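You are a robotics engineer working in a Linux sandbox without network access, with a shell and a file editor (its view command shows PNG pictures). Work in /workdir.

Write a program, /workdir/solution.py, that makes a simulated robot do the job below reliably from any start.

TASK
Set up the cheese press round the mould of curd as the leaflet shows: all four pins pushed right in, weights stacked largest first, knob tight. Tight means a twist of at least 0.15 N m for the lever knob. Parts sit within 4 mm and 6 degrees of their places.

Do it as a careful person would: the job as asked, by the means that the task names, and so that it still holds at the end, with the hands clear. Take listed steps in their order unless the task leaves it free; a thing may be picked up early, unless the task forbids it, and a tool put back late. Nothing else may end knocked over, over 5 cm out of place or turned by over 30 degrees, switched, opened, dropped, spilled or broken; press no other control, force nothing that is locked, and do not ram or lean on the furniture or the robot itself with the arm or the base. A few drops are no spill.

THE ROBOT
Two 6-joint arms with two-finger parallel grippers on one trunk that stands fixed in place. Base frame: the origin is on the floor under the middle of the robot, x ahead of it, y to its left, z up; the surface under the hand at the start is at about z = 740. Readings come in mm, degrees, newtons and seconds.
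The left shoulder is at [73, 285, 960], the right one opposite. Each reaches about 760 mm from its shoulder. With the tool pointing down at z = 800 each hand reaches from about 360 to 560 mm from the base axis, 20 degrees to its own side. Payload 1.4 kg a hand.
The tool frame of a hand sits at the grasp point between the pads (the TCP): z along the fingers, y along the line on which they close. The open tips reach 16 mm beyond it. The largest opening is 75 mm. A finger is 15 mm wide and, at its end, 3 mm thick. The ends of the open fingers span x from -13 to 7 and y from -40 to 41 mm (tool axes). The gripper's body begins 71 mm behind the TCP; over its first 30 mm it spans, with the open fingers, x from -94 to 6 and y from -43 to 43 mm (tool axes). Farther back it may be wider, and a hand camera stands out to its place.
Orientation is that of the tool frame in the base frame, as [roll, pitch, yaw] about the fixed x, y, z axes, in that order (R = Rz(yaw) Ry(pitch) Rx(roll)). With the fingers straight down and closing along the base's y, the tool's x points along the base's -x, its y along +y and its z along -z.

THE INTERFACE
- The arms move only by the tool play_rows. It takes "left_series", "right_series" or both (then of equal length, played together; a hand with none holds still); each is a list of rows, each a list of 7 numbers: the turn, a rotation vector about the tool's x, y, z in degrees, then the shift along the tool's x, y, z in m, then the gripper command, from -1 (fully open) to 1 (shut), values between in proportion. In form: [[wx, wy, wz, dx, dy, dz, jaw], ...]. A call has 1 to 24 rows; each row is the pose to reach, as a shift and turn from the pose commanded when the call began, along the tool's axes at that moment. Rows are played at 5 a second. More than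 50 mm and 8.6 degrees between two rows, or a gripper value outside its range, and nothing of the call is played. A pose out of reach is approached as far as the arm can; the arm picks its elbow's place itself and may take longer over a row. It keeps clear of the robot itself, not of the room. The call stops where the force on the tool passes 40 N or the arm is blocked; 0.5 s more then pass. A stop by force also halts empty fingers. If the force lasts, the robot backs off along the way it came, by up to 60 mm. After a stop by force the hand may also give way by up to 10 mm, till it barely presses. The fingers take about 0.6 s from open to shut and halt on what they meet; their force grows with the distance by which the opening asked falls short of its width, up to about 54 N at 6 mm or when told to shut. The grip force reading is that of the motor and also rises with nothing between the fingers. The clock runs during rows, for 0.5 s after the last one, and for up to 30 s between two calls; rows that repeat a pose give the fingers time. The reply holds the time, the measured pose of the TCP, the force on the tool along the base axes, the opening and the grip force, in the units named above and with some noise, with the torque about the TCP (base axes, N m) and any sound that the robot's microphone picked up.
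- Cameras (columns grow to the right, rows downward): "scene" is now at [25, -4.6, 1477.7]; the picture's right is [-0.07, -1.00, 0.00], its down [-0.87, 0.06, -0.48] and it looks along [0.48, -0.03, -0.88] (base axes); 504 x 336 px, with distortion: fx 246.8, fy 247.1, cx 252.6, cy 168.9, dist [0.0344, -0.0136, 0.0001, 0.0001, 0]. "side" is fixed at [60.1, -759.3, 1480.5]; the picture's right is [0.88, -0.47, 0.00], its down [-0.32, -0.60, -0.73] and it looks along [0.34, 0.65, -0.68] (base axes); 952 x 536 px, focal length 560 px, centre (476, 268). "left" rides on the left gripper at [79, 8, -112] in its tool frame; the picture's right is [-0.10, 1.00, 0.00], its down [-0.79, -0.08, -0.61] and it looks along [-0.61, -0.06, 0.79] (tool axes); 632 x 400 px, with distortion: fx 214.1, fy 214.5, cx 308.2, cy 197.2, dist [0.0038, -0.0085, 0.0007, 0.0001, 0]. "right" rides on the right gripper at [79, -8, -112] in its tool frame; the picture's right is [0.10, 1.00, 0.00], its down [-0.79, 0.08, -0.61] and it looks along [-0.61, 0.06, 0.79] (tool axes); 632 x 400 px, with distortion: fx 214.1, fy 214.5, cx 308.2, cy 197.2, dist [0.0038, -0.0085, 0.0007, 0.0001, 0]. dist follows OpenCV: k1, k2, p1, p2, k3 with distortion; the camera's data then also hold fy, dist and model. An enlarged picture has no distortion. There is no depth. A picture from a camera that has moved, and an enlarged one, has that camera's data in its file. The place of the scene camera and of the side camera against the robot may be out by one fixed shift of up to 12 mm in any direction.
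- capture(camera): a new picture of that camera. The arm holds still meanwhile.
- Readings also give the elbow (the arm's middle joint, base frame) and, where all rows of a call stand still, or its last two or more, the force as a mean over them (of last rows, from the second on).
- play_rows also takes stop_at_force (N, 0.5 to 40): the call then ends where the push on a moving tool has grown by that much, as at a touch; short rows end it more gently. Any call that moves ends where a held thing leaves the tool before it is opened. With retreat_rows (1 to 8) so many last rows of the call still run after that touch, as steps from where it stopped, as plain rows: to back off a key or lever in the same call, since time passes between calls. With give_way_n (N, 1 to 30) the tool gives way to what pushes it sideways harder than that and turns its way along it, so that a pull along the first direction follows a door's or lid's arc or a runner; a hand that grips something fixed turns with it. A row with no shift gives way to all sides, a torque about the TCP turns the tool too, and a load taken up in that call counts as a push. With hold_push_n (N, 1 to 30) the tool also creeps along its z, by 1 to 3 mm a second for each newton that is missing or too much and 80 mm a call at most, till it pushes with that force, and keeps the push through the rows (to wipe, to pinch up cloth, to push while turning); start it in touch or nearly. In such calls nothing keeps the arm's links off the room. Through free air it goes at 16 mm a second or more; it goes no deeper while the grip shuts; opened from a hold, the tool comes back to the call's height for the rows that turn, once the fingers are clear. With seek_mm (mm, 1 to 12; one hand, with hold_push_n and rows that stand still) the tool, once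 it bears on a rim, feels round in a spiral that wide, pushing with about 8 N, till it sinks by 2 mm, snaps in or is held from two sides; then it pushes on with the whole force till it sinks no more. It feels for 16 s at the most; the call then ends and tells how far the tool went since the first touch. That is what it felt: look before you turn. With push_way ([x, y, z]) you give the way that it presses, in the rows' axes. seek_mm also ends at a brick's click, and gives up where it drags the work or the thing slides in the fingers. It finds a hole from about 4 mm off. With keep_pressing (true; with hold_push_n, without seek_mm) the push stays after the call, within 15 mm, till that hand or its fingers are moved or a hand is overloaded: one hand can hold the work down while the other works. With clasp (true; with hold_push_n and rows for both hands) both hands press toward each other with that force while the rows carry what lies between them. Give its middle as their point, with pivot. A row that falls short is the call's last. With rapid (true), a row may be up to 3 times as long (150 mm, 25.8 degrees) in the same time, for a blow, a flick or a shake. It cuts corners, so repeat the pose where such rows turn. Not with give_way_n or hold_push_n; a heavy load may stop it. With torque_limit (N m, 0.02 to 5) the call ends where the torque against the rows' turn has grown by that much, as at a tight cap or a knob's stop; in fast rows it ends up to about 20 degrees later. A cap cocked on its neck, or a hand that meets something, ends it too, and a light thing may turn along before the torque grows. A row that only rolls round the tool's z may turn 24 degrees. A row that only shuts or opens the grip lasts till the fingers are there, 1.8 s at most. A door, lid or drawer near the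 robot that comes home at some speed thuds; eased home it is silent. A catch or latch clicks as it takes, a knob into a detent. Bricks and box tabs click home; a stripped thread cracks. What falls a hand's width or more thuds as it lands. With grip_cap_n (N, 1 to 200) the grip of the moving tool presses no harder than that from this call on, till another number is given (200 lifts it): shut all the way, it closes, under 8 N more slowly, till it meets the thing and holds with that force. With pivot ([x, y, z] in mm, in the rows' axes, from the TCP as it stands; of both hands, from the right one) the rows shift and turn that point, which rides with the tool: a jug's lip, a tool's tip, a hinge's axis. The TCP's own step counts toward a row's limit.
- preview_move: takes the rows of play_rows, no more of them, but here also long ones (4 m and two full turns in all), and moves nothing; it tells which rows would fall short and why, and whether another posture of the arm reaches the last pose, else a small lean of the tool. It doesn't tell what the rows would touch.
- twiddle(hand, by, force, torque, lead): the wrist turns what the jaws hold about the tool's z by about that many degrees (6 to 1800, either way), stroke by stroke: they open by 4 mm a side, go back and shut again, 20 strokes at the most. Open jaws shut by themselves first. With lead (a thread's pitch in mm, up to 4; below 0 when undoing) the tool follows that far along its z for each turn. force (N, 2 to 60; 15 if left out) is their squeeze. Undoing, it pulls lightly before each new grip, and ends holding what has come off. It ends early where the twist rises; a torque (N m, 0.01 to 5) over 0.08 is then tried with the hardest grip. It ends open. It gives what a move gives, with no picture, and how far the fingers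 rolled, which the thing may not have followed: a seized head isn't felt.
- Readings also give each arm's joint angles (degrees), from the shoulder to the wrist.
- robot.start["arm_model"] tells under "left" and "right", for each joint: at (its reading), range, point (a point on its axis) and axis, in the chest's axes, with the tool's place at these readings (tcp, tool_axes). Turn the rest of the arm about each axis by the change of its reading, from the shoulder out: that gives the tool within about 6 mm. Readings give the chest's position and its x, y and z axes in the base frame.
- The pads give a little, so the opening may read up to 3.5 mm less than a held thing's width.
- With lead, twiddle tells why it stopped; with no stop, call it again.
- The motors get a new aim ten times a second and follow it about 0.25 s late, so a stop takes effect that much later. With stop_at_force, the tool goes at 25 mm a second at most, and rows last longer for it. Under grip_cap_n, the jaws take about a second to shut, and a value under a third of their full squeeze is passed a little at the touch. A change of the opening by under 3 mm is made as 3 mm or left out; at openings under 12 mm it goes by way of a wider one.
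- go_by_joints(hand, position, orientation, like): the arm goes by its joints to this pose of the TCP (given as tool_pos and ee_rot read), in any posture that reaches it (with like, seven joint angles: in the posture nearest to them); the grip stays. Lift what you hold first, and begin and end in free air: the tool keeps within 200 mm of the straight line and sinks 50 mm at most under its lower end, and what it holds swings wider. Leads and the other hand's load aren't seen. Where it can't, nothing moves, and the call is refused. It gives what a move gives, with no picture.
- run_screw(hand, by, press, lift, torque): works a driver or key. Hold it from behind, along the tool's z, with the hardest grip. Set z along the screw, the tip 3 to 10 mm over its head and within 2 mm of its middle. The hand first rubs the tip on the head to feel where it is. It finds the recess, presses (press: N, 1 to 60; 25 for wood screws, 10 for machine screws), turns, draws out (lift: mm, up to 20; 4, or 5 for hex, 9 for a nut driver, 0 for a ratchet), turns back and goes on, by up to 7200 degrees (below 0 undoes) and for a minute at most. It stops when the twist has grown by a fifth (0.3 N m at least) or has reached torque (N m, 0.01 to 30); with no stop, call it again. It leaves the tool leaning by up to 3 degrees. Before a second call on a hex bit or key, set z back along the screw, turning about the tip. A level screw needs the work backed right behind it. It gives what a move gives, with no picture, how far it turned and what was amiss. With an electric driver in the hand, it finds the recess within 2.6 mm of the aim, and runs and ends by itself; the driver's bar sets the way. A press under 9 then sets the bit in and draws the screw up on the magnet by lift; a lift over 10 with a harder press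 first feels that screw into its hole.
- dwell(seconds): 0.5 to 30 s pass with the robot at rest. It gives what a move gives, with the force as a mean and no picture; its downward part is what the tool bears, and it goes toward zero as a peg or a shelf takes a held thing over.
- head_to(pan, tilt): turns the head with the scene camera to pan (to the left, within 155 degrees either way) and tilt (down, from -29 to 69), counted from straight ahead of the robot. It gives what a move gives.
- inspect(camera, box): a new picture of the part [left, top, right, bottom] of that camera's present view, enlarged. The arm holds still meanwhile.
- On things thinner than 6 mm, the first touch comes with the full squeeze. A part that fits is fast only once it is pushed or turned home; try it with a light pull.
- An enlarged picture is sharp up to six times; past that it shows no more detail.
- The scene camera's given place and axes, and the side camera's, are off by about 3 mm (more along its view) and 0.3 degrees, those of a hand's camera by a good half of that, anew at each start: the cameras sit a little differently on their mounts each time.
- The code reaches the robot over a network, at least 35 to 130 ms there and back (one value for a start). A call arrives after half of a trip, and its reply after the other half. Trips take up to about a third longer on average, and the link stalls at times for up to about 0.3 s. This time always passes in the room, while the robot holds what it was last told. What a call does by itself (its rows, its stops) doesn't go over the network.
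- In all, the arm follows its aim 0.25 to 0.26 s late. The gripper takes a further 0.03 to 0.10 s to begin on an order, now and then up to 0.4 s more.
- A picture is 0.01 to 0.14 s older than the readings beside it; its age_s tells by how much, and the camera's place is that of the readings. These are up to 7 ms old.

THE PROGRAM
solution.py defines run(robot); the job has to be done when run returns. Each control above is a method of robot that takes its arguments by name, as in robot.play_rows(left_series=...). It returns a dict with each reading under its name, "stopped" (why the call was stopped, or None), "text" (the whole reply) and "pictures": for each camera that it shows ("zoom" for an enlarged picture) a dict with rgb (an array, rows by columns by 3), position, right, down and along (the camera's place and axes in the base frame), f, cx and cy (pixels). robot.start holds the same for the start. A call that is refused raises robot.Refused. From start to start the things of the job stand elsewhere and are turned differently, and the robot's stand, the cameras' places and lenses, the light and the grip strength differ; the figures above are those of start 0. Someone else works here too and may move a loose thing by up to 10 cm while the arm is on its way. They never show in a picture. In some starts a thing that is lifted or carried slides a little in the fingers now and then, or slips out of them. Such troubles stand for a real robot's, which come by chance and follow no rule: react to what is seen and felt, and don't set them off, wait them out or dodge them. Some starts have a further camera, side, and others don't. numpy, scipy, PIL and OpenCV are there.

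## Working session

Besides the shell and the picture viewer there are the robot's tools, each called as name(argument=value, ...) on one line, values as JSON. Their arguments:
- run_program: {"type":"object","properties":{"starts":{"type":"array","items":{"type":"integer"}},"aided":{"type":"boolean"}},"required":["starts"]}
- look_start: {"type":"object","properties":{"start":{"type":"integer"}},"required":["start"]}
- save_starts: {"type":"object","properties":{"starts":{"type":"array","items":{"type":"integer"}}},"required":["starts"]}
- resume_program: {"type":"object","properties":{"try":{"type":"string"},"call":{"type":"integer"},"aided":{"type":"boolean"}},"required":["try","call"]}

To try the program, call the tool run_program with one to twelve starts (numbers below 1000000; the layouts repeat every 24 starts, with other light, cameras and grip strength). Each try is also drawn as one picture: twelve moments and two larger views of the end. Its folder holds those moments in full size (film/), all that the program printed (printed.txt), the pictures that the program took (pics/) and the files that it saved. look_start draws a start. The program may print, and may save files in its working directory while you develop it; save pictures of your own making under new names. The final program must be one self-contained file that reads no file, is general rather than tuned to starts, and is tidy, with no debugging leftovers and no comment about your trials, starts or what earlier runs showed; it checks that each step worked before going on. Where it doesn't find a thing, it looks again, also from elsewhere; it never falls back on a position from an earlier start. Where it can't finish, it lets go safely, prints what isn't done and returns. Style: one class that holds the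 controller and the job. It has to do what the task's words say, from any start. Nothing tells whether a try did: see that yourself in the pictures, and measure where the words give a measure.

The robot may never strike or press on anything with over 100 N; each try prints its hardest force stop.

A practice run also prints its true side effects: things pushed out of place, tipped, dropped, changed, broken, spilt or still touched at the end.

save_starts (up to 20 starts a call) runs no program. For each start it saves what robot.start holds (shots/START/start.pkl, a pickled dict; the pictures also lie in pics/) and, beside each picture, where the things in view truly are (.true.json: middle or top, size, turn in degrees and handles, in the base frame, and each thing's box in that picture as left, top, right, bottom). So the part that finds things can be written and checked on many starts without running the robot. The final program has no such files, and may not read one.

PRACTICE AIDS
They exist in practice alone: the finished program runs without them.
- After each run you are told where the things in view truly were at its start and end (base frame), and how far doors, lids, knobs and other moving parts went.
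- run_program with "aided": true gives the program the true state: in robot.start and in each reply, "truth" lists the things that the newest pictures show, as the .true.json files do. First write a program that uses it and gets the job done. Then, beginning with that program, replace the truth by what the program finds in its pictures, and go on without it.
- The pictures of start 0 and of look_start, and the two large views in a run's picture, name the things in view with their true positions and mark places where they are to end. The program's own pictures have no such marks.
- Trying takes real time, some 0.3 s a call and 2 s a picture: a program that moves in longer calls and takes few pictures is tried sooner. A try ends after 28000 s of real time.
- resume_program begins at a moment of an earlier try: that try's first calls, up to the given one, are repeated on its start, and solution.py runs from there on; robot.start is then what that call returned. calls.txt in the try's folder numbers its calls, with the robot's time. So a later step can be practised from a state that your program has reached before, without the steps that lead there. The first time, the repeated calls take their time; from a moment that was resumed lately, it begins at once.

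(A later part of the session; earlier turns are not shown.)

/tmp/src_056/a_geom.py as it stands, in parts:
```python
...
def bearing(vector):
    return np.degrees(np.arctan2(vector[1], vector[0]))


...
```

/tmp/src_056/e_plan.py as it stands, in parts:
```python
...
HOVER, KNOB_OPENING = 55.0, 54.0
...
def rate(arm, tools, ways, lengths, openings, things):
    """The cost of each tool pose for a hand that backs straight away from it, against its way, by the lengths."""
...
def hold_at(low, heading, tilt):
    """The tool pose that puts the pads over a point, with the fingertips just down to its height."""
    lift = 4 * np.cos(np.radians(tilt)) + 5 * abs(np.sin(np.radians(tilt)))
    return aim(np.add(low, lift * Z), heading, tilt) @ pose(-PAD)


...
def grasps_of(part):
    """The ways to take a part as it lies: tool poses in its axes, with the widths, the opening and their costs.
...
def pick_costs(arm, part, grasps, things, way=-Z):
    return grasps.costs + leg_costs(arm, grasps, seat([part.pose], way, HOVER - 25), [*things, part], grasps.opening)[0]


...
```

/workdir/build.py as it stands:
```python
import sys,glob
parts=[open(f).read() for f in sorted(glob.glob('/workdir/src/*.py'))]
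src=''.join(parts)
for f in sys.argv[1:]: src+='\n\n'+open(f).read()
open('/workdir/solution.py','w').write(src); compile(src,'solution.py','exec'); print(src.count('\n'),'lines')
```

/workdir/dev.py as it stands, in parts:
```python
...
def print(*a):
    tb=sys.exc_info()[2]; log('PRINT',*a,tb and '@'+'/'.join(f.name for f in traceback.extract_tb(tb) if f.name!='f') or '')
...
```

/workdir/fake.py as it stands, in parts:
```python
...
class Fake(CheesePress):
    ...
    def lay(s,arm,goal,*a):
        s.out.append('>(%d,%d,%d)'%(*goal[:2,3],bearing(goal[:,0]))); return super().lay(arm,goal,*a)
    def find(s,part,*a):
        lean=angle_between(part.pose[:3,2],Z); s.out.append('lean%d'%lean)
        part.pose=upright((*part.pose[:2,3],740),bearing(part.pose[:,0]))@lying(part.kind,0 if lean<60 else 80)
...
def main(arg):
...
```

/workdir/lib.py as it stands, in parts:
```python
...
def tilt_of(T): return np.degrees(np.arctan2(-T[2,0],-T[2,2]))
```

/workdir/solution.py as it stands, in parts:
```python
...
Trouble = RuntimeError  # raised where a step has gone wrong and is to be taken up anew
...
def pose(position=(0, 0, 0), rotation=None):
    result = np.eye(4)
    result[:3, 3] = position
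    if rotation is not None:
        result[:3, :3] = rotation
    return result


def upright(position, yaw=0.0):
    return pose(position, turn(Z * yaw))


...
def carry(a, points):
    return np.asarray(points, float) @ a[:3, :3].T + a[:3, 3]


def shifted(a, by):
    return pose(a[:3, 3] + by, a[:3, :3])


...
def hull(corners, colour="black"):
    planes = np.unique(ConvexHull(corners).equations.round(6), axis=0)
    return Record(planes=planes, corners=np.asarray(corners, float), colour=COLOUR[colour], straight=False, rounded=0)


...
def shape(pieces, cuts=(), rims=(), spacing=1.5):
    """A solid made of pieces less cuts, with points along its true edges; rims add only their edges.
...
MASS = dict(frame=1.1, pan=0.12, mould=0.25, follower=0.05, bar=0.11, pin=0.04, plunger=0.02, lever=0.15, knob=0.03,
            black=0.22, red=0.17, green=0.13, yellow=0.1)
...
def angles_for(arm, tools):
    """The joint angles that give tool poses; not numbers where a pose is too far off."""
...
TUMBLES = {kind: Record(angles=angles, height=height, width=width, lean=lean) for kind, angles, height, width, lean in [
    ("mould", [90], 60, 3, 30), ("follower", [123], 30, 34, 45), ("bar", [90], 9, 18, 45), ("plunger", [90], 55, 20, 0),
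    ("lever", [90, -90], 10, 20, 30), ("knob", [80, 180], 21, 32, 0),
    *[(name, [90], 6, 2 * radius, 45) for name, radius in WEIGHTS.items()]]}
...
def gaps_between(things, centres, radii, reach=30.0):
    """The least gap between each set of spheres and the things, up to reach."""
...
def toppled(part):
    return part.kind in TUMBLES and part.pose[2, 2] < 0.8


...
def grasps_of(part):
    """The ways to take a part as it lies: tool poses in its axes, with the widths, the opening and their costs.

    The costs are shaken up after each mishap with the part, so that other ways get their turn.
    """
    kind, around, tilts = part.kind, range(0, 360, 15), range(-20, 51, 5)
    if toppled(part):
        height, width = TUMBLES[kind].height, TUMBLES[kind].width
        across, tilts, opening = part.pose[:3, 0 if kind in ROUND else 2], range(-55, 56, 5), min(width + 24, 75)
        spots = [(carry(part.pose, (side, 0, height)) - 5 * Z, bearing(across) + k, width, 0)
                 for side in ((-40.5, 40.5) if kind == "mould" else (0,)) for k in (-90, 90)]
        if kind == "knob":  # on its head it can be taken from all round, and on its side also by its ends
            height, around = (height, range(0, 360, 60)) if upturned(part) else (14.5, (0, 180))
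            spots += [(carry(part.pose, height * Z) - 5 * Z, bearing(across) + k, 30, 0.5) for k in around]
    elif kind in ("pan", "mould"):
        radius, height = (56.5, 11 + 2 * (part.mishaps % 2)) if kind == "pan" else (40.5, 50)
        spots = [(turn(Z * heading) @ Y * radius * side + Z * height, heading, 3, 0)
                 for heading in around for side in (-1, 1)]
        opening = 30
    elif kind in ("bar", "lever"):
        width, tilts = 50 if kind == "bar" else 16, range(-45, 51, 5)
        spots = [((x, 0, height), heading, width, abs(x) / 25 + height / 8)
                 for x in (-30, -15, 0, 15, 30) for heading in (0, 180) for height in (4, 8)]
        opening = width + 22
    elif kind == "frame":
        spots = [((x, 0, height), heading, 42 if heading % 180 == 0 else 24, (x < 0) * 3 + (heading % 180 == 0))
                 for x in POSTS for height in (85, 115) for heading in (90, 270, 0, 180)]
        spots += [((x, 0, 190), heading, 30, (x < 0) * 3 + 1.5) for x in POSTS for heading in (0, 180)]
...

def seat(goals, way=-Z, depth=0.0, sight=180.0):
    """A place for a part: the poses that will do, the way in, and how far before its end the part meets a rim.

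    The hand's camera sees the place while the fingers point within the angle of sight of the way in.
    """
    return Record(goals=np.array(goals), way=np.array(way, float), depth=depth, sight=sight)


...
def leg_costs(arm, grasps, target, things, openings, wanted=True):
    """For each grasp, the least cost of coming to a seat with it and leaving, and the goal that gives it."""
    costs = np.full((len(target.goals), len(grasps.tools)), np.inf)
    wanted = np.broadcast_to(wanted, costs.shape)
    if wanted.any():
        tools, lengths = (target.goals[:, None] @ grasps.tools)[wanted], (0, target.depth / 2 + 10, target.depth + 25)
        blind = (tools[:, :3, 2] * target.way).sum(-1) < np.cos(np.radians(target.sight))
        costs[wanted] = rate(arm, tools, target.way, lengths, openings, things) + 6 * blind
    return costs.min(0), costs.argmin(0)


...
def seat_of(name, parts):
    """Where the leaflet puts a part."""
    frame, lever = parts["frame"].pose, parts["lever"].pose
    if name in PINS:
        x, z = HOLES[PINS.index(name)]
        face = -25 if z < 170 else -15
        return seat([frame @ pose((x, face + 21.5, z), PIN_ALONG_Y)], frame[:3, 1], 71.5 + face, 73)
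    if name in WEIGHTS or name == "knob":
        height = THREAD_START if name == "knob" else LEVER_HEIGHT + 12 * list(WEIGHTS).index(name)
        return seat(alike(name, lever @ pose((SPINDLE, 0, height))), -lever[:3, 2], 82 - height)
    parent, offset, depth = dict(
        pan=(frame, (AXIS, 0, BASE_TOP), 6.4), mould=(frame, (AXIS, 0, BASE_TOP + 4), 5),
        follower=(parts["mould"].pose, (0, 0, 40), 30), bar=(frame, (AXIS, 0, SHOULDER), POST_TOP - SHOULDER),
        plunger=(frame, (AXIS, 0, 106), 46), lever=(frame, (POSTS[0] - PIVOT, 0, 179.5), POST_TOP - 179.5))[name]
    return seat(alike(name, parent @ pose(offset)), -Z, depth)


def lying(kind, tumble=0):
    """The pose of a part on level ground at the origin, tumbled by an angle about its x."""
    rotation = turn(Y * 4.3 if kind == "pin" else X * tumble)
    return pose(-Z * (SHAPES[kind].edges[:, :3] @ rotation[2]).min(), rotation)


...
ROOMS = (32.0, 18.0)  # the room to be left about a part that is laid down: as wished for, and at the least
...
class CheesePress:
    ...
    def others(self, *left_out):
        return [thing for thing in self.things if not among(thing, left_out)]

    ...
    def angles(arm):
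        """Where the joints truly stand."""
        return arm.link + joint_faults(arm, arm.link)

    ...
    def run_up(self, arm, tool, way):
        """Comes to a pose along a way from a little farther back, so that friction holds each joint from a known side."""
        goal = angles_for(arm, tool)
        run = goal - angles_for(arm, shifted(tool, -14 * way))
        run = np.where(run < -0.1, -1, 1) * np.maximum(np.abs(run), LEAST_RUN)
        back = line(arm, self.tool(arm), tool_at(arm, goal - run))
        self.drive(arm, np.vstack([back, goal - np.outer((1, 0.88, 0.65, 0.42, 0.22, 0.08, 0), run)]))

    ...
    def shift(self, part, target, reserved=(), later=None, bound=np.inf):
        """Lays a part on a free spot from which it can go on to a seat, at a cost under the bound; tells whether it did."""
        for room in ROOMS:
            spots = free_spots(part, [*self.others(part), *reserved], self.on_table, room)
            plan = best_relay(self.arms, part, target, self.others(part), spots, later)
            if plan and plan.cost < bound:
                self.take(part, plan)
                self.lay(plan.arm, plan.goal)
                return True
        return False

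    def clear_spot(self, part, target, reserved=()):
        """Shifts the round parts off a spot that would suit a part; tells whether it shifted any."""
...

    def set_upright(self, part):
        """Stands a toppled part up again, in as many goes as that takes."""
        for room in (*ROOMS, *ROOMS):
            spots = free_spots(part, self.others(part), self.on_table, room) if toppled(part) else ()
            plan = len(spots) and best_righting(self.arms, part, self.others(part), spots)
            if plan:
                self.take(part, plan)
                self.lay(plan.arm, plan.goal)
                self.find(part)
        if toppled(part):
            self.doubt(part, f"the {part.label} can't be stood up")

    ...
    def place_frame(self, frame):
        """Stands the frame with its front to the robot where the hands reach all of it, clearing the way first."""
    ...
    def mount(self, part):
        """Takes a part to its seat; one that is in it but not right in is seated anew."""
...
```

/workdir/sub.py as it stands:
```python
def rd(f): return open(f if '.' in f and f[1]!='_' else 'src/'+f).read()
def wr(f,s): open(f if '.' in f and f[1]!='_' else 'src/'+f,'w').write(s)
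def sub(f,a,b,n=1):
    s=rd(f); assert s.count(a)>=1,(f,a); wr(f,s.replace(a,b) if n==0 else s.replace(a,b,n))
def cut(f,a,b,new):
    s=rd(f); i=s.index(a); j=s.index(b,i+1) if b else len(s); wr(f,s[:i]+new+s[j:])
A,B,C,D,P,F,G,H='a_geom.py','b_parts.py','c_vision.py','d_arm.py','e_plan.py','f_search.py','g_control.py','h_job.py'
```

View /tmp/m.png

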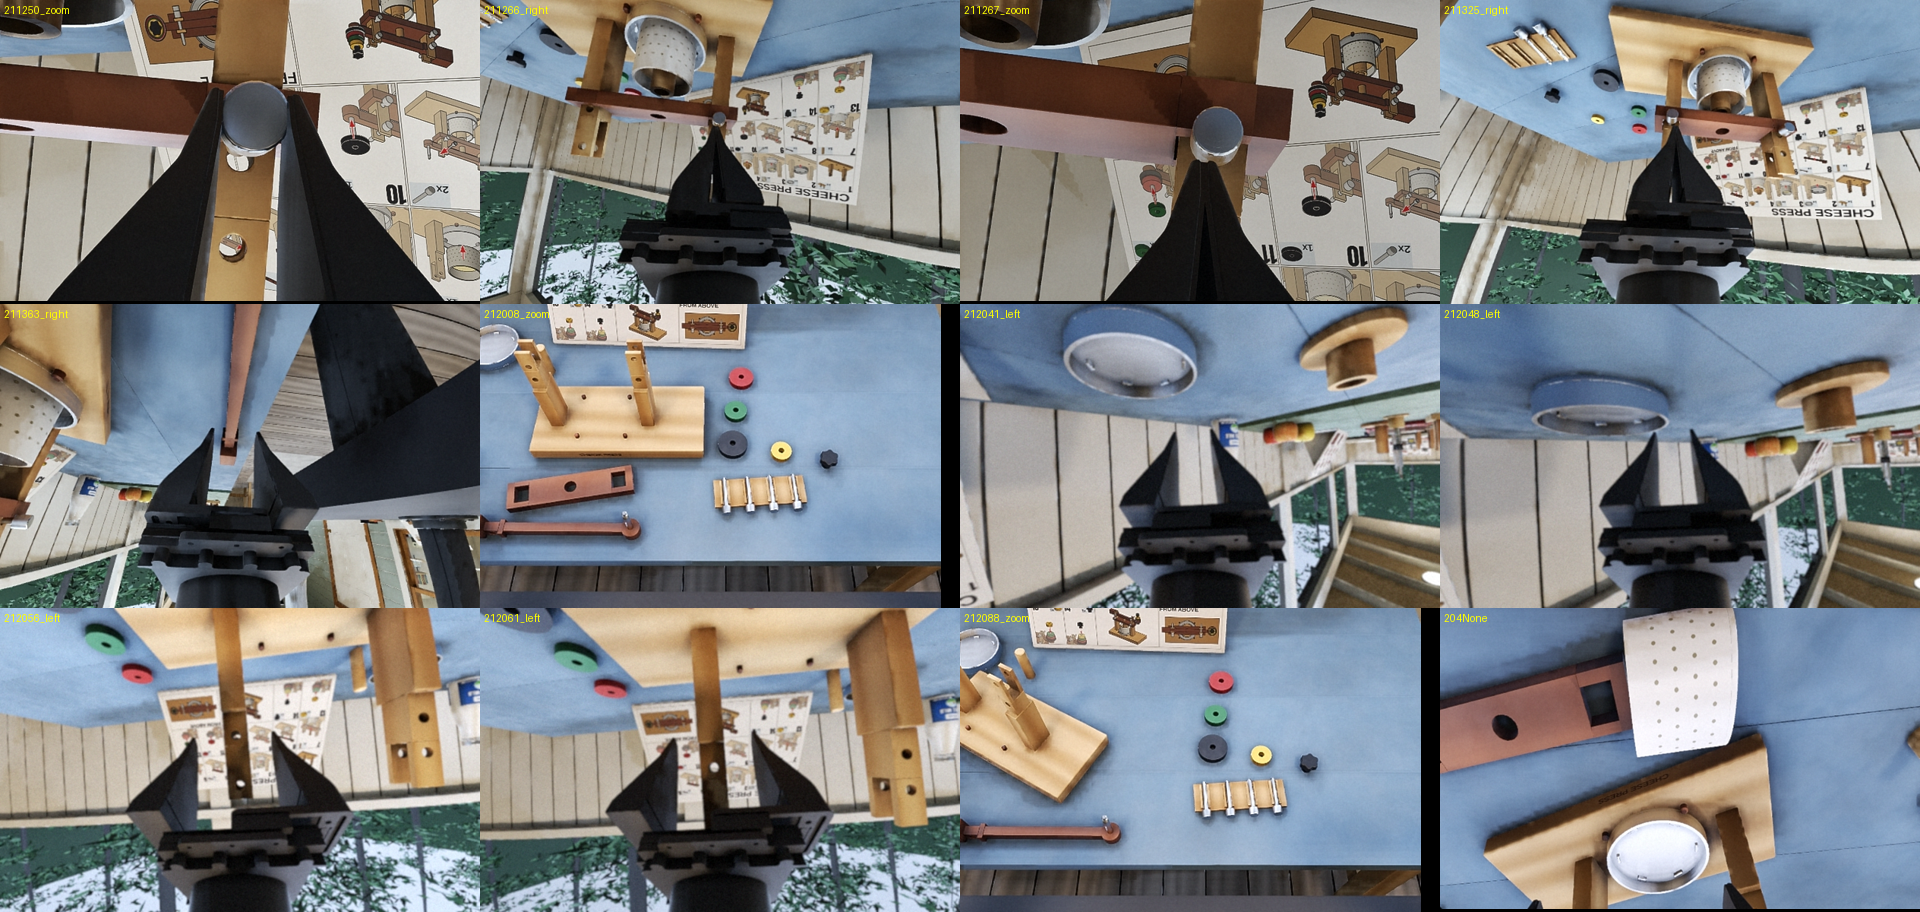

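```bash
cd /workdir && cat > e203.py <<'EOF'
from sub import *
def anyfile(a,b):
    for f in (A,B,C,D,P,F,G,H):
        if a in rd(f):
            sub(f,a,b); return
    raise SystemExit('missing '+a)
anyfile('depth=0.0, sight=180.0):','depth=0.0, sight=(0, 180)):')
anyfile("The hand's camera sees the place while the fingers point within the angle of sight of the way in.","The hand's camera has a good sight of it while the fingers are between these two angles to the way in.")
anyfile('''        blind = (tools[:, :3, 2] * target.way).sum(-1) < np.cos(np.radians(target.sight))
''','''        slant = np.degrees(np.arccos(np.clip((tools[:, :3, 2] * target.way).sum(-1), -1, 1)))
        blind = (slant < target.sight[0]) | (slant > target.sight[1])
''')
anyfile('71.5 + face, 73)','71.5 + face, (47, 73))')
anyfile('''                 for heading in around for side in (-1, 1)]
        opening = 30
''','''                 for heading in around for side in (-1, 1)]
        opening, tilts = 30, range(-20, 66 if kind == "pan" else 51, 5)
''')
anyfile('''        run = goal - angles_for(arm, shifted(tool, -14 * way))
''','''        if not np.isfinite(goal).all():
            raise Trouble(f"the {arm.name} arm can't reach")
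        run = np.nan_to_num(goal - angles_for(arm, shifted(tool, -14 * way)))
''')
anyfile('''    def set_upright(self, part):
''','''    def clear_round(self, part):
        """Lays the loose parts that lie close to a part farther off."""
        centre = carry(part.pose, part.form.centre)
        berth = Record(kind="stranger", pose=pose(centre), form=shape(
            [hull(list(itertools.product((-140, 140), repeat=3)))], spacing=500))
        for other in self.others(part, *self.rack):
            loose = other.kind in MASS and other.kind != "frame" and not other.mounted and not toppled(other)
            if loose and gaps_between([other], centre[None, None], part.form.radius, 40.0) < ROOMS[0]:
                self.shift(other, None, [berth])

    def set_upright(self, part):
''')
anyfile('''                self.lay(plan.arm, plan.goal)
                self.find(part)
''','''                self.lay(plan.arm, plan.goal)
                self.find(part)
            elif toppled(part) and room == ROOMS[1]:
                self.clear_round(part)
''')
EOF
python e203.py && python build.py && awk 'length>125' solution.py | wc -l && cat > t202.py <<'EOF'
import sys
from fake import *
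def tryit(j,f):
    t=time.time()
    try: f()
    except Trouble as e: j.out.append('FAIL %s'%e)
    print(' '.join(j.out),'%.0fs'%(time.time()-t),flush=True)
if sys.argv[1]=='m':
  for yaw in (-177,3):
    j=Fake('12'); P=j.parts; P['frame'].pose=upright((488,-28,740),-73); P['frame'].mounted=True
    P['pan'].pose=seat_of('pan',P).goals[0]; P['pan'].mounted=True; P['bar'].pose=upright((333,-126,740),-84)
    m=P['mould']; m.pose=upright((0,0,740),yaw)@lying('mould',TUMBLES['mould'].angles[0]); m.pose[:2,3]+=(308,21)-carry(m.pose,m.form.centre)[:2]
    tryit(j,lambda:j.mount(m))
else:
  for d in (10,22):
    j=Fake('20'); j.parts['pan'].pose=shifted(j.parts['pan'].pose,(d,0,0))
    tryit(j,lambda:(j.place_frame(j.parts['frame']),j.mount(j.parts['pan'])))
  main('19')
EOF
export OMP_NUM_THREADS=1; (timeout 70 python t202.py m 2>&1 | tail -8 & timeout 70 python t202.py p 2>&1 | tail -8 | cut -c1-520; wait)
```

```text
2254 lines
0
bar:R15/3.5 >(330,-600,59) leve:R15/3.5 >(450,-270,180) FAIL the mould can't be stood up 7s
bar:R15/3.5 >(330,-600,59) leve:R15/3.5 >(450,-270,180) FAIL the mould can't be stood up 7s
bar:L20/3.7 >(390,630,29) pan:L50/3.6 >(360,-300,105) fram:L50/2.5 >(474,314,-119) pan:L50/2.1 9s
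bar:L20/3.7 >(390,630,29) pan:L50/4.6 >(360,-300,105) fram:L50/2.5 >(474,314,-119) pan:L50/2.1 8s
19 bar:R20/4.1 >(420,-600,0) fram:R50/2.3 >(490,-90,-119) pan:L30/1.2 moul:R35/1.3 foll:L40/1.4 bar:R35/2.4 pin0:R20/2.7 >(390,30,0) pin0:L30/1.2 pin1:R5/3.0 >(330,-570,0) pin1:R25/1.4 plun:R35/1.1 leve:R30/4.0 pin2:R10/3.1 >(300,-240,-59) pin2:L30/1.4 pin3:R15/3.1 >(450,-420,0) pin3:R25/1.5 blac:R30/1.3 red:R40/1.8 gree:R30/1.6 yell:R35/1.6 knob:R30/1.1 stroke r16/40 | 8s cpu, 746s sim
```

```bash
cd /workdir && sed -n 8,20p src/e_plan.py && grep -n "^def rate" -A22 src/*.py | cut -d- -f3- && cat > t203.py <<'EOF'
from fake import *
for yaw in (-177,3):
    j=Fake('12'); P=j.parts; P['frame'].pose=upright((488,-28,740),-73); P['frame'].mounted=True
    P['pan'].pose=seat_of('pan',P).goals[0]; P['pan'].mounted=True; P['bar'].pose=upright((330,-600,740),59)
    m=P['mould']; m.pose=upright((0,0,740),yaw)@lying('mould',TUMBLES['mould'].angles[0]); m.pose[:2,3]+=(308,21)-carry(m.pose,m.form.centre)[:2]
    g=grasps_of(m); ways=(m.pose@g.tools)[:,:3,2]; print('axis',m.pose[:3,2].round(1))
    for name,things in (('none',[]),('robot',j.fixtures[:1]),('frame',[P['frame']]),('lever',[P['lever']]),('all-lever',j.others(m,P['lever'])),('all',j.others(m))):
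        print(name,[[(int(tilt_of(m.pose@g.tools[k])),round(c[k],1)) for k in np.argsort(c)[:4] if c[k]<np.inf] for c in [pick_costs(a,m,g,things,ways) for a in j.arms]])
EOF
OMP_NUM_THREADS=1 timeout 40 python t203.py 2>&1 | sed 's/np.float64//g'
```

```text
FOOTPRINT = np.array([(x, y, 8, 1) for x in np.linspace(-160, 160, 17) for y in np.linspace(-75, 75, 9)])  # the frame's
PIN_ALONG_Y = turn(Z * 90)
# For a part that has toppled: the angles about its x at which it can lie, the height and width at which to pinch it,
# and the lean from which it drops back on its underside.
TUMBLES = {kind: Record(angles=angles, height=height, width=width, lean=lean) for kind, angles, height, width, lean in [
    ("mould", [90], 60, 3, 30), ("follower", [123], 30, 34, 45), ("bar", [90], 9, 18, 45), ("plunger", [90], 55, 20, 0),
    ("lever", [90, -90], 10, 20, 30), ("knob", [80, 180], 21, 32, 0),
    *[(name, [90], 6, 2 * radius, 45) for name, radius in WEIGHTS.items()]]}


def hand_spheres(arm, opening):
    """Spheres (centre and radius) that cover a hand, its wrist and its camera, with more room the farther back."""
    rows = [(x, y, -86, 18) for x in (-77, -55, -33, -11) for y in (-26, 0, 26)]
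src/e_plan.py:74:def rate(arm, tools, ways, lengths, openings, things):
    """The cost of each tool pose for a hand that backs straight away from it, against its way, by the lengths."""
    spheres = np.unique(np.vstack([hand_spheres(arm, opening) for opening in np.atleast_1d(openings)]), axis=0)
    tools = np.repeat(tools[:, None], len(lengths), 1)
    tools[..., :3, 3] -= np.reshape(ways, (-1, 1, 3)) * np.array(lengths, float)[:, None]
    angles = angles_for(arm, tools)
    cost = strain(arm, angles).max(1)
    for k in range(len(lengths)):
        fine = np.flatnonzero(cost < np.inf)
        if len(fine):
            _, first, same = np.unique(angles[fine, k].round(1), axis=0, return_index=True, return_inverse=True)
            room = room_for(arm, angles[fine[first], k], spheres, things)[same.ravel()]
            cost[fine] += np.where(room < 1, np.inf, (2.0 if k else 1.0) / np.maximum(room, 1))
    return cost


def hold_at(low, heading, tilt):
    """The tool pose that puts the pads over a point, with the fingertips just down to its height."""
    lift = 4 * np.cos(np.radians(tilt)) + 5 * abs(np.sin(np.radians(tilt)))
    return aim(np.add(low, lift * Z), heading, tilt) @ pose(-PAD)


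def toppled(part):
axis [-0.1  1.   0. ]
none [[], []]
robot [[], []]
frame [[], []]
lever [[], []]
all-lever [[], []]
all [[], []]
axis [ 0.1 -1.   0. ]
none [[], []]
robot [[], []]
frame [[], []]
lever [[], []]
all-lever [[], []]
all [[], []]
```

```bash
cd /workdir && cat > t204.py <<'EOF'
from fake import *
j=Fake('12'); P=j.parts; m=P['mould']
for xy in ((308,21),(330,150),(420,20)):
 for yaw in (-177,3,45,90,135):
    m.pose=upright((0,0,740),yaw)@lying('mould',90); m.pose[:2,3]+=np.array(xy)-carry(m.pose,m.form.centre)[:2]
    out=[]
    for h in (60,64):
      T=[(hold_at(carry(m.pose,(side,0,h))-5*Z,bearing(m.pose[:,0])+k,t),t) for side in(-40.5,40.5) for k in(-90,90) for t in range(-85,86,5)]
      tools=np.array([a for a,b in T])
      out.append([sorted({T[k][1] for k in np.flatnonzero(rate(a,tools,tools[:,:3,2],(0,HOVER/2,HOVER),27,[m,j.fixtures[0]])<np.inf)}) for a in j.arms])
    print(xy,yaw,out)
EOF
OMP_NUM_THREADS=1 timeout 40 python t204.py
```

```text
(308, 21) -177 [[[], []], [[60], []]]
(308, 21) 3 [[[], []], [[], [60]]]
(308, 21) 45 [[[], [-60, -55, -50, -45, -40]], [[], [-60, -55, -50, -45, -40, -35, -30]]]
(308, 21) 90 [[[], []], [[], []]]
(308, 21) 135 [[[-60, -55, -50, -45, -40], []], [[-60, -55, -50, -45, -40, -35, -30], []]]
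(330, 150) -177 [[[-60, -55, -50, -45, -40], []], [[-60, -55, -50, -45, -40, -35, -30, 60], []]]
(330, 150) 3 [[[], []], [[-35, -30], [60]]]
(330, 150) 45 [[[], [-60, -55, -50, -45, -40]], [[], [-60, -55, -50, -45, -40, -35, -30, 60]]]
(330, 150) 90 [[[], []], [[], []]]
(330, 150) 135 [[[-45, -40], []], [[-45, -40, -35, -30], []]]
(420, 20) -177 [[[-45, -40], []], [[-50, -45, -40, -35, -30, 60], []]]
(420, 20) 3 [[[], [-50, -45, -40]], [[], [-55, -50, -45, -40, -35, -30, 60]]]
(420, 20) 45 [[[], []], [[], [-30]]]
(420, 20) 90 [[[], []], [[], []]]
(420, 20) 135 [[[], []], [[-30], []]]
```

```bash
cd /workdir && cat > e204.py <<'EOF'
from sub import *
sub(P,'range(-55, 56, 5), min(width + 24, 75)','range(-60, 61, 5), min(width + 24, 75)')
sub(P,'''        spots = [(carry(part.pose, (side, 0, height)) - 5 * Z, bearing(across) + k, width, 0)
                 for side in ((-40.5, 40.5) if kind == "mould" else (0,)) for k in (-90, 90)]
''','''        pinches = itertools.product((-40.5, 40.5), (0, 4)) if kind == "mould" else [(0, 0)]
        spots = [(carry(part.pose, (side, 0, height + out)) - 5 * Z, bearing(across) + k, width, out / 2)
                 for side, out in pinches for k in (-90, 90)]
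''')
EOF
python e204.py && python build.py && awk 'length>125' solution.py | wc -l; export OMP_NUM_THREADS=1; (timeout 60 python t202.py m 2>&1 | tail -8 & timeout 60 python fake.py 11 2>&1 | cut -c1-520; wait)
```

```text
2255 lines
0
moul:L60/6.4 >(270,330,180) lean0 moul:L25/1.1 2s
moul:R60/6.2 >(390,-570,-30) lean0 moul:R25/1.1 1s
11 blac:R20/2.8 >(480,-390,0) fram:L50/1.2 >(475,-15,-119) pan:L30/1.1 moul:L25/1.3 foll:L30/1.1 bar:R40/2.9 pin0:R0/3.5 >(390,-210,-29) pin0:L35/1.5 pin1:R0/3.5 >(390,-210,-29) pin1:L35/1.5 plun:L35/1.2 leve:R30/4.6 pin2:R0/3.6 >(390,-210,-29) pin2:L35/1.6 pin3:R0/3.6 >(390,-210,-29) pin3:L35/1.6 blac:R30/1.3 red:R45/1.9 gree:R35/1.7 yell:R30/1.6 knob:R35/1.1 stroke r15/40 | 12s cpu, 765s sim
```

run_program(starts=[210,214,216,228,235,236], aided=false)

```text
start 210: the program ran to its end; ended at 1473 s after 773 calls; force stops 0; side effects: none; picture: runs/057_start210/film.png
truly, at the start (base frame, mm): press frame middle [604.0, -77.0, 850.0], turned -98.0 degrees; whey pan middle [703.0, 260.0, 750.0], turned -50.0 degrees; cheese mould middle [385.0, 193.0, 775.0], turned -161.0 degrees; follower disc middle [513.0, 281.0, 761.0], turned 39.0 degrees; guide bar middle [434.0, -9.0, 749.0], turned -88.0 degrees; plunger rod middle [400.0, 278.0, 777.0], turned -171.0 degrees; press lever middle [340.0, -41.0, 781.0], turned -89.0 degrees; steel pin middle [369.0, -336.0, 749.0], turned -100.0 degrees; steel pin middle [361.0, -378.0, 749.0], turned -100.0 degrees; steel pin middle [354.0, -418.0, 749.0], turned -100.0 degrees; steel pin middle [346.0, -459.0, 749.0], turned -100.0 degrees; black weight middle [433.0, -230.0, 746.0], turned -127.0 degrees; red weight middle [576.0, -396.0, 746.0], turned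 -105.0 degrees; green weight middle [619.0, -308.0, 746.0], turned 104.0 degrees; yellow weight middle [472.0, -404.0, 746.0], turned -83.0 degrees; lever knob middle [634.0, -485.0, 754.0], turned -158.0 degrees
truly, at the end (base frame, mm): press frame middle [505.0, -134.0, 850.0], turned -120.0 degrees; whey pan middle [519.0, -109.0, 780.0], turned -107.0 degrees; cheese mould middle [520.0, -108.0, 809.0], turned 148.0 degrees; follower disc middle [521.0, -108.0, 835.0], turned 21.0 degrees; guide bar middle [520.0, -107.0, 884.0], turned -120.0 degrees; plunger rod middle [521.0, -107.0, 883.0], turned 177.0 degrees; press lever middle [516.0, -115.0, 961.0], turned -120.0 degrees; steel pin middle [483.0, -185.0, 946.0], turned -120.0 degrees; steel pin middle [567.0, -36.0, 930.0], turned -120.0 degrees; steel pin middle [474.0, -178.0, 897.0], turned -120.0 degrees; steel pin middle [557.0, -31.0, 897.0], turned -120.0 degrees; black weight middle [445.0, -237.0, 944.0], turned -142.0 degrees; red weight middle [445.0, -238.0, 956.0], turned -75.0 degrees; green weight middle [445.0, -238.0, 968.0], turned 119.0 degrees; yellow weight middle [445.0, -238.0, 980.0], turned -37.0 degrees; lever knob middle [445.0, -239.0, 1000.0], turned -170.0 degrees
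The cheese press is set up.

start 214: the program ran to its end; ended at 1547 s after 800 calls; force stops 0; side effects: none; picture: runs/057_start214/film.png
truly, at the start (base frame, mm): press frame middle [557.0, 171.0, 850.0], turned -99.0 degrees; whey pan middle [675.0, 497.0, 750.0], turned 124.0 degrees; cheese mould middle [444.0, 483.0, 775.0], turned -76.0 degrees; follower disc middle [400.0, 702.0, 761.0], turned -173.0 degrees; guide bar middle [387.0, 226.0, 749.0], turned -89.0 degrees; plunger rod middle [379.0, 632.0, 777.0], turned -1.0 degrees; press lever middle [296.0, 284.0, 781.0], turned -101.0 degrees; steel pin middle [339.0, -71.0, 749.0], turned -93.0 degrees; steel pin middle [337.0, -113.0, 749.0], turned -93.0 degrees; steel pin middle [335.0, -154.0, 749.0], turned -93.0 degrees; steel pin middle [333.0, -196.0, 749.0], turned -93.0 degrees; black weight middle [349.0, 36.0, 746.0], turned -89.0 degrees; red weight middle [674.0, -154.0, 746.0], turned -9.0 degrees; green weight middle [517.0, -57.0, 746.0], turned 95.0 degrees; yellow weight middle [447.0, -86.0, 746.0], turned -55.0 degrees; lever knob middle [422.0, -261.0, 754.0], turned -165.0 degrees
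truly, at the end (base frame, mm): press frame middle [506.0, 285.0, 850.0], turned -119.0 degrees; whey pan middle [522.0, 312.0, 780.0], turned 110.0 degrees; cheese mould middle [524.0, 312.0, 809.0], turned -64.0 degrees; follower disc middle [523.0, 313.0, 835.0], turned 111.0 degrees; guide bar middle [522.0, 312.0, 884.0], turned 61.0 degrees; plunger rod middle [522.0, 312.0, 883.0], turned -46.0 degrees; press lever middle [517.0, 304.0, 961.0], turned -120.0 degrees; steel pin middle [485.0, 235.0, 946.0], turned -119.0 degrees; steel pin middle [568.0, 382.0, 930.0], turned -119.0 degrees; steel pin middle [475.0, 241.0, 897.0], turned -120.0 degrees; steel pin middle [558.0, 389.0, 897.0], turned -119.0 degrees; black weight middle [447.0, 181.0, 944.0], turned -14.0 degrees; red weight middle [447.0, 181.0, 956.0], turned 22.0 degrees; green weight middle [447.0, 181.0, 968.0], turned 126.0 degrees; yellow weight middle [447.0, 181.0, 980.0], turned -24.0 degrees; lever knob middle [447.0, 181.0, 1000.0], turned -166.0 degrees
The cheese press is set up.

start 216: the program ran to its end; ended at 1397 s after 726 calls; force stops 0; side effects: none; picture: runs/057_start216/film.png
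truly, at the start (base frame, mm): press frame middle [471.0, -17.0, 850.0], turned -89.0 degrees; whey pan middle [515.0, 292.0, 750.0], turned -121.0 degrees; cheese mould middle [308.0, 165.0, 775.0], turned 63.0 degrees; follower disc middle [348.0, 341.0, 761.0], turned 83.0 degrees; guide bar middle [337.0, -82.0, 749.0], turned -93.0 degrees; plunger rod middle [274.0, 372.0, 777.0], turned -44.0 degrees; press lever middle [236.0, -82.0, 781.0], turned -100.0 degrees; steel pin middle [282.0, -327.0, 749.0], turned -88.0 degrees; steel pin middle [283.0, -369.0, 749.0], turned -88.0 degrees; steel pin middle [285.0, -410.0, 749.0], turned -88.0 degrees; steel pin middle [286.0, -452.0, 749.0], turned -88.0 degrees; black weight middle [399.0, -307.0, 746.0], turned -76.0 degrees; red weight middle [552.0, -390.0, 746.0], turned -73.0 degrees; green weight middle [562.0, -303.0, 746.0], turned -122.0 degrees; yellow weight middle [394.0, -385.0, 746.0], turned -98.0 degrees; lever knob middle [381.0, -446.0, 754.0], turned -92.0 degrees
truly, at the end (base frame, mm): press frame middle [443.0, -29.0, 850.0], turned -119.0 degrees; whey pan middle [459.0, -1.0, 780.0], turned 153.0 degrees; cheese mould middle [459.0, -2.0, 809.0], turned 30.0 degrees; follower disc middle [460.0, -1.0, 835.0], turned 113.0 degrees; guide bar middle [459.0, -2.0, 884.0], turned -119.0 degrees; plunger rod middle [460.0, -2.0, 883.0], turned 179.0 degrees; press lever middle [454.0, -10.0, 961.0], turned -119.0 degrees; steel pin middle [495.0, 73.0, 897.0], turned -119.0 degrees; steel pin middle [412.0, -75.0, 897.0], turned -119.0 degrees; steel pin middle [504.0, 69.0, 930.0], turned -118.0 degrees; steel pin middle [421.0, -80.0, 946.0], turned -120.0 degrees; black weight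 middle [385.0, -133.0, 944.0], turned -76.0 degrees; red weight middle [385.0, -133.0, 956.0], turned -29.0 degrees; green weight middle [386.0, -134.0, 968.0], turned -123.0 degrees; yellow weight middle [386.0, -134.0, 980.0], turned -100.0 degrees; lever knob middle [385.0, -134.0, 1000.0], turned -88.0 degrees
The cheese press is set up.

start 228: the program ran to its end; ended at 1958 s after 1042 calls; force stops 0; side effects: none; picture: runs/057_start228/film.png
truly, at the start (base frame, mm): press frame middle [505.0, -86.0, 850.0], turned -89.0 degrees; whey pan middle [591.0, 196.0, 750.0], turned 123.0 degrees; cheese mould middle [286.0, 202.0, 775.0], turned 124.0 degrees; follower disc middle [457.0, 341.0, 761.0], turned 8.0 degrees; guide bar middle [333.0, -110.0, 749.0], turned -84.0 degrees; plunger rod middle [392.0, 260.0, 777.0], turned -126.0 degrees; press lever middle [242.0, -90.0, 781.0], turned -94.0 degrees; steel pin middle [245.0, -345.0, 749.0], turned -89.0 degrees; steel pin middle [246.0, -387.0, 749.0], turned -89.0 degrees; steel pin middle [247.0, -428.0, 749.0], turned -89.0 degrees; steel pin middle [248.0, -470.0, 749.0], turned -89.0 degrees; black weight middle [341.0, -355.0, 746.0], turned -84.0 degrees; red weight middle [535.0, -495.0, 746.0], turned 146.0 degrees; green weight middle [587.0, -351.0, 746.0], turned -59.0 degrees; yellow weight middle [497.0, -328.0, 746.0], turned -110.0 degrees; lever knob middle [412.0, -444.0, 754.0], turned 137.0 degrees
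truly, at the end (base frame, mm): press frame middle [470.0, -46.0, 850.0], turned -75.0 degrees; whey pan middle [462.0, -16.0, 780.0], turned 90.0 degrees; cheese mould middle [463.0, -16.0, 809.0], turned 19.0 degrees; follower disc middle [463.0, -16.0, 835.0], turned -36.0 degrees; guide bar middle [462.0, -17.0, 884.0], turned -75.0 degrees; plunger rod middle [463.0, -16.0, 883.0], turned 165.0 degrees; press lever middle [464.0, -25.0, 961.0], turned -75.0 degrees; steel pin middle [435.0, 65.0, 897.0], turned -75.0 degrees; steel pin middle [478.0, -99.0, 897.0], turned -76.0 degrees; steel pin middle [445.0, 68.0, 930.0], turned -74.0 degrees; steel pin middle [489.0, -96.0, 946.0], turned -75.0 degrees; black weight middle [501.0, -162.0, 944.0], turned 4.0 degrees; red weight middle [501.0, -162.0, 956.0], turned 177.0 degrees; green weight middle [501.0, -162.0, 968.0], turned -43.0 degrees; yellow weight middle [501.0, -162.0, 980.0], turned -110.0 degrees; lever knob middle [500.0, -162.0, 1000.0], turned 127.0 degrees
Mishap: the second pin is not where it was.
Mishap: the lever is not right in its place.
Mishap: the lever does not go in.
Mishap: the black weight is not where it was.
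The cheese press is set up.

start 235: the program ran to its end; ended at 1391 s after 746 calls; force stops 0; side effects: none; picture: runs/057_start235/film.png
truly, at the start (base frame, mm): press frame middle [534.0, -89.0, 850.0], turned -84.0 degrees; whey pan middle [559.0, 182.0, 750.0], turned -103.0 degrees; cheese mould middle [405.0, 181.0, 775.0], turned 86.0 degrees; follower disc middle [456.0, 372.0, 761.0], turned 77.0 degrees; guide bar middle [372.0, -38.0, 749.0], turned 97.0 degrees; plunger rod middle [283.0, 121.0, 777.0], turned 43.0 degrees; press lever middle [289.0, -82.0, 781.0], turned -89.0 degrees; steel pin middle [349.0, -376.0, 749.0], turned -102.0 degrees; steel pin middle [340.0, -417.0, 749.0], turned -102.0 degrees; steel pin middle [332.0, -457.0, 749.0], turned -102.0 degrees; steel pin middle [323.0, -498.0, 749.0], turned -102.0 degrees; black weight middle [456.0, -348.0, 746.0], turned 63.0 degrees; red weight middle [662.0, -400.0, 746.0], turned -114.0 degrees; green weight middle [578.0, -344.0, 746.0], turned 57.0 degrees; yellow weight middle [566.0, -494.0, 746.0], turned -91.0 degrees; lever knob middle [435.0, -505.0, 754.0], turned -8.0 degrees
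truly, at the end (base frame, mm): press frame middle [476.0, -104.0, 850.0], turned -119.0 degrees; whey pan middle [491.0, -79.0, 780.0], turned -131.0 degrees; cheese mould middle [492.0, -78.0, 809.0], turned 34.0 degrees; follower disc middle [493.0, -78.0, 835.0], turned 18.0 degrees; guide bar middle [491.0, -77.0, 884.0], turned 61.0 degrees; plunger rod middle [493.0, -77.0, 883.0], turned -2.0 degrees; press lever middle [487.0, -85.0, 961.0], turned -119.0 degrees; steel pin middle [455.0, -154.0, 946.0], turned -119.0 degrees; steel pin middle [537.0, -6.0, 930.0], turned -119.0 degrees; steel pin middle [445.0, -150.0, 897.0], turned -119.0 degrees; steel pin middle [527.0, -1.0, 897.0], turned -119.0 degrees; black weight middle [419.0, -209.0, 944.0], turned 62.0 degrees; red weight middle [418.0, -210.0, 956.0], turned -83.0 degrees; green weight middle [419.0, -209.0, 968.0], turned 73.0 degrees; yellow weight middle [418.0, -209.0, 980.0], turned -58.0 degrees; lever knob middle [418.0, -209.0, 1000.0], turned -37.0 degrees
The cheese press is set up.

start 236: the program ran to its end; ended at 1620 s after 868 calls; force stops 0; side effects: none; picture: runs/057_start236/film.png
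truly, at the start (base frame, mm): press frame middle [510.0, 180.0, 850.0], turned -90.0 degrees; whey pan middle [707.0, 479.0, 750.0], turned -174.0 degrees; cheese mould middle [395.0, 493.0, 775.0], turned 151.0 degrees; follower disc middle [568.0, 623.0, 761.0], turned -23.0 degrees; guide bar middle [369.0, 256.0, 749.0], turned -80.0 degrees; plunger rod middle [646.0, 346.0, 777.0], turned -76.0 degrees; press lever middle [292.0, 283.0, 781.0], turned -90.0 degrees; steel pin middle [355.0, -20.0, 749.0], turned -86.0 degrees; steel pin middle [357.0, -62.0, 749.0], turned -86.0 degrees; steel pin middle [360.0, -102.0, 749.0], turned -86.0 degrees; steel pin middle [363.0, -144.0, 749.0], turned -86.0 degrees; black weight middle [463.0, -35.0, 746.0], turned -100.0 degrees; red weight middle [623.0, -56.0, 746.0], turned -47.0 degrees; green weight middle [539.0, -43.0, 746.0], turned -82.0 degrees; yellow weight middle [446.0, -126.0, 746.0], turned -66.0 degrees; lever knob middle [423.0, -209.0, 754.0], turned -71.0 degrees
truly, at the end (base frame, mm): press frame middle [482.0, 333.0, 850.0], turned -120.0 degrees; whey pan middle [496.0, 360.0, 780.0], turned 172.0 degrees; cheese mould middle [497.0, 360.0, 809.0], turned 166.0 degrees; follower disc middle [498.0, 360.0, 835.0], turned -81.0 degrees; guide bar middle [497.0, 359.0, 884.0], turned 60.0 degrees; plunger rod middle [498.0, 359.0, 883.0], turned -135.0 degrees; press lever middle [493.0, 352.0, 961.0], turned -120.0 degrees; steel pin middle [536.0, 435.0, 897.0], turned -120.0 degrees; steel pin middle [447.0, 289.0, 897.0], turned -120.0 degrees; steel pin middle [543.0, 430.0, 930.0], turned -120.0 degrees; steel pin middle [457.0, 285.0, 946.0], turned -120.0 degrees; black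 weight middle [421.0, 230.0, 944.0], turned -39.0 degrees; red weight middle [421.0, 229.0, 956.0], turned -16.0 degrees; green weight middle [421.0, 229.0, 968.0], turned -53.0 degrees; yellow weight middle [421.0, 229.0, 980.0], turned -36.0 degrees; lever knob middle [421.0, 229.0, 1000.0], turned -75.0 degrees
Mishap: the pan slipped out of the fingers.
Mishap: the pan slipped out of the fingers.
Mishap: the black weight slipped out of the fingers.
The cheese press is set up.
```

```bash
cd /workdir && cmp solution.py runs/057_start236/solution.py && echo "solution.py = the tested file" && python - <<'EOF'
import numpy as np
# frame, yaw, then pan, mould, follower, bar, plunger, lever, 4 pins, black, red, green, yellow, knob
R={213:((458,-55),-109,[(468,-29),(469,-27),(470,-26),(468,-27),(469,-26),(465,-35),(491,55),(435,-106),(501,51),(446,-109),(418,-168),(417,-169),(417,-169),(417,-169),(417,-169)]),
215:((453,282),-122,[(470,307),(470,307),(471,308),(470,308),(471,308),(465,300),(511,382),(422,237),(519,377),(430,232),(391,180),(390,180),(390,180),(390,180),(390,179)]),
217:((469,-67),-121,[(483,-41),(485,-42),(486,-42),(485,-42),(486,-42),(479,-49),(525,33),(437,-112),(533,28),(445,-117),(406,-169),(405,-170),(406,-170),(405,-170),(405,-170)]),
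222:((475,-90),-121,[(491,-64),(493,-65),(494,-65),(492,-65),(493,-64),(487,-72),(531,11),(443,-134),(540,6),(451,-141),(413,-192),(414,-193),(414,-193),(414,-194),(413,-194)]),
210:((505,-134),-120,[(519,-109),(520,-108),(521,-108),(520,-107),(521,-107),(516,-115),(557,-31),(474,-178),(567,-36),(483,-185),(445,-237),(445,-238),(445,-238),(445,-238),(445,-239)]),
214:((506,285),-119,[(522,312),(524,312),(523,313),(522,312),(522,312),(517,304),(558,389),(475,241),(568,382),(485,235),(447,181),(447,181),(447,181),(447,181),(447,181)]),
216:((443,-29),-119,[(459,-1),(459,-2),(460,-1),(459,-2),(460,-2),(454,-10),(495,73),(412,-75),(504,69),(421,-80),(385,-133),(385,-133),(386,-134),(386,-134),(385,-134)]),
228:((470,-46),-75,[(462,-16),(463,-16),(463,-16),(462,-17),(463,-16),(464,-25),(435,65),(478,-99),(445,68),(489,-96),(501,-162),(501,-162),(501,-162),(501,-162),(500,-162)]),
235:((476,-104),-119,[(491,-79),(492,-78),(493,-78),(491,-77),(493,-77),(487,-85),(527,-1),(445,-150),(537,-6),(455,-154),(419,-209),(418,-210),(419,-209),(418,-209),(418,-209)]),
236:((482,333),-120,[(496,360),(497,360),(498,360),(497,359),(498,359),(493,352),(536,435),(447,289),(543,430),(457,285),(421,230),(421,229),(421,229),(421,229),(421,229)])}
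N='pan mould follower bar plunger lever p1 p2 p3 p4 black red green yellow knob'.split()
W=np.array([(-30,0)]*5+[(-21,0),(-115,-3.5),(55,-3.5),(-115,6.5),(55,6.5)]+[(120,0)]*5)
for k,(f,y,ps) in R.items():
    c,s=np.cos(np.radians(y)),np.sin(np.radians(y)); d=np.subtract(ps,f); L=np.c_[c*d[:,0]+s*d[:,1],-s*d[:,0]+c*d[:,1]]
    e=np.linalg.norm(L-W,axis=1); print(k,'worst %s %.1f mm'%(N[e.argmax()],e.max()))
EOF
grep -nE "open\(|pickle|import |truth|^class |TODO|debug" solution.py; grep -niE "#.*(trial|start [0-9]|run [0-9]|earlier)" solution.py; grep -n "print(" solution.py
```

```text
solution.py = the tested file
213 worst pan 2.4 mm
215 worst follower 2.2 mm
217 worst red 2.2 mm
222 worst follower 3.6 mm
210 worst p1 3.0 mm
214 worst mould 3.5 mm
216 worst follower 3.0 mm
228 worst p2 3.0 mm
235 worst plunger 2.6 mm
236 worst p2 4.8 mm
7:import contextlib
8:import functools
9:import itertools
10:from types import SimpleNamespace as Record
12:import cv2
13:import numpy as np
14:from scipy.ndimage import distance_transform_edt
15:from scipy.sparse.csgraph import dijkstra
16:from scipy.spatial import ConvexHull
17:from scipy.spatial.transform import Rotation
1381:class CheesePress:
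2229:                print(f"Mishap: {trouble}.")
2251:        print(f"Not done: {', '.join(undone)}." if undone else "The cheese press is set up.")
```

View /workdir/runs/057_start228/film.png

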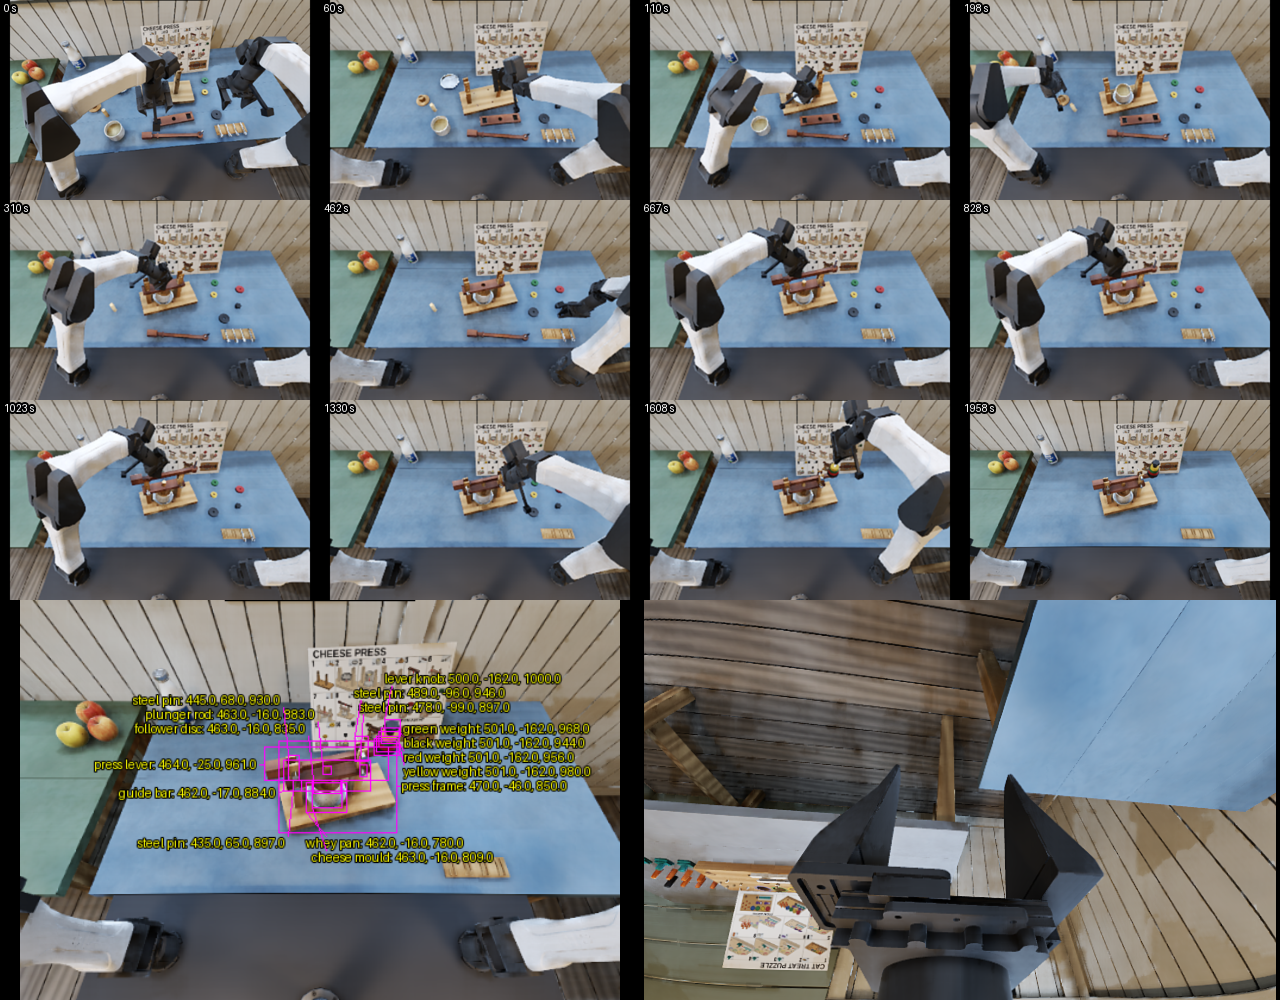

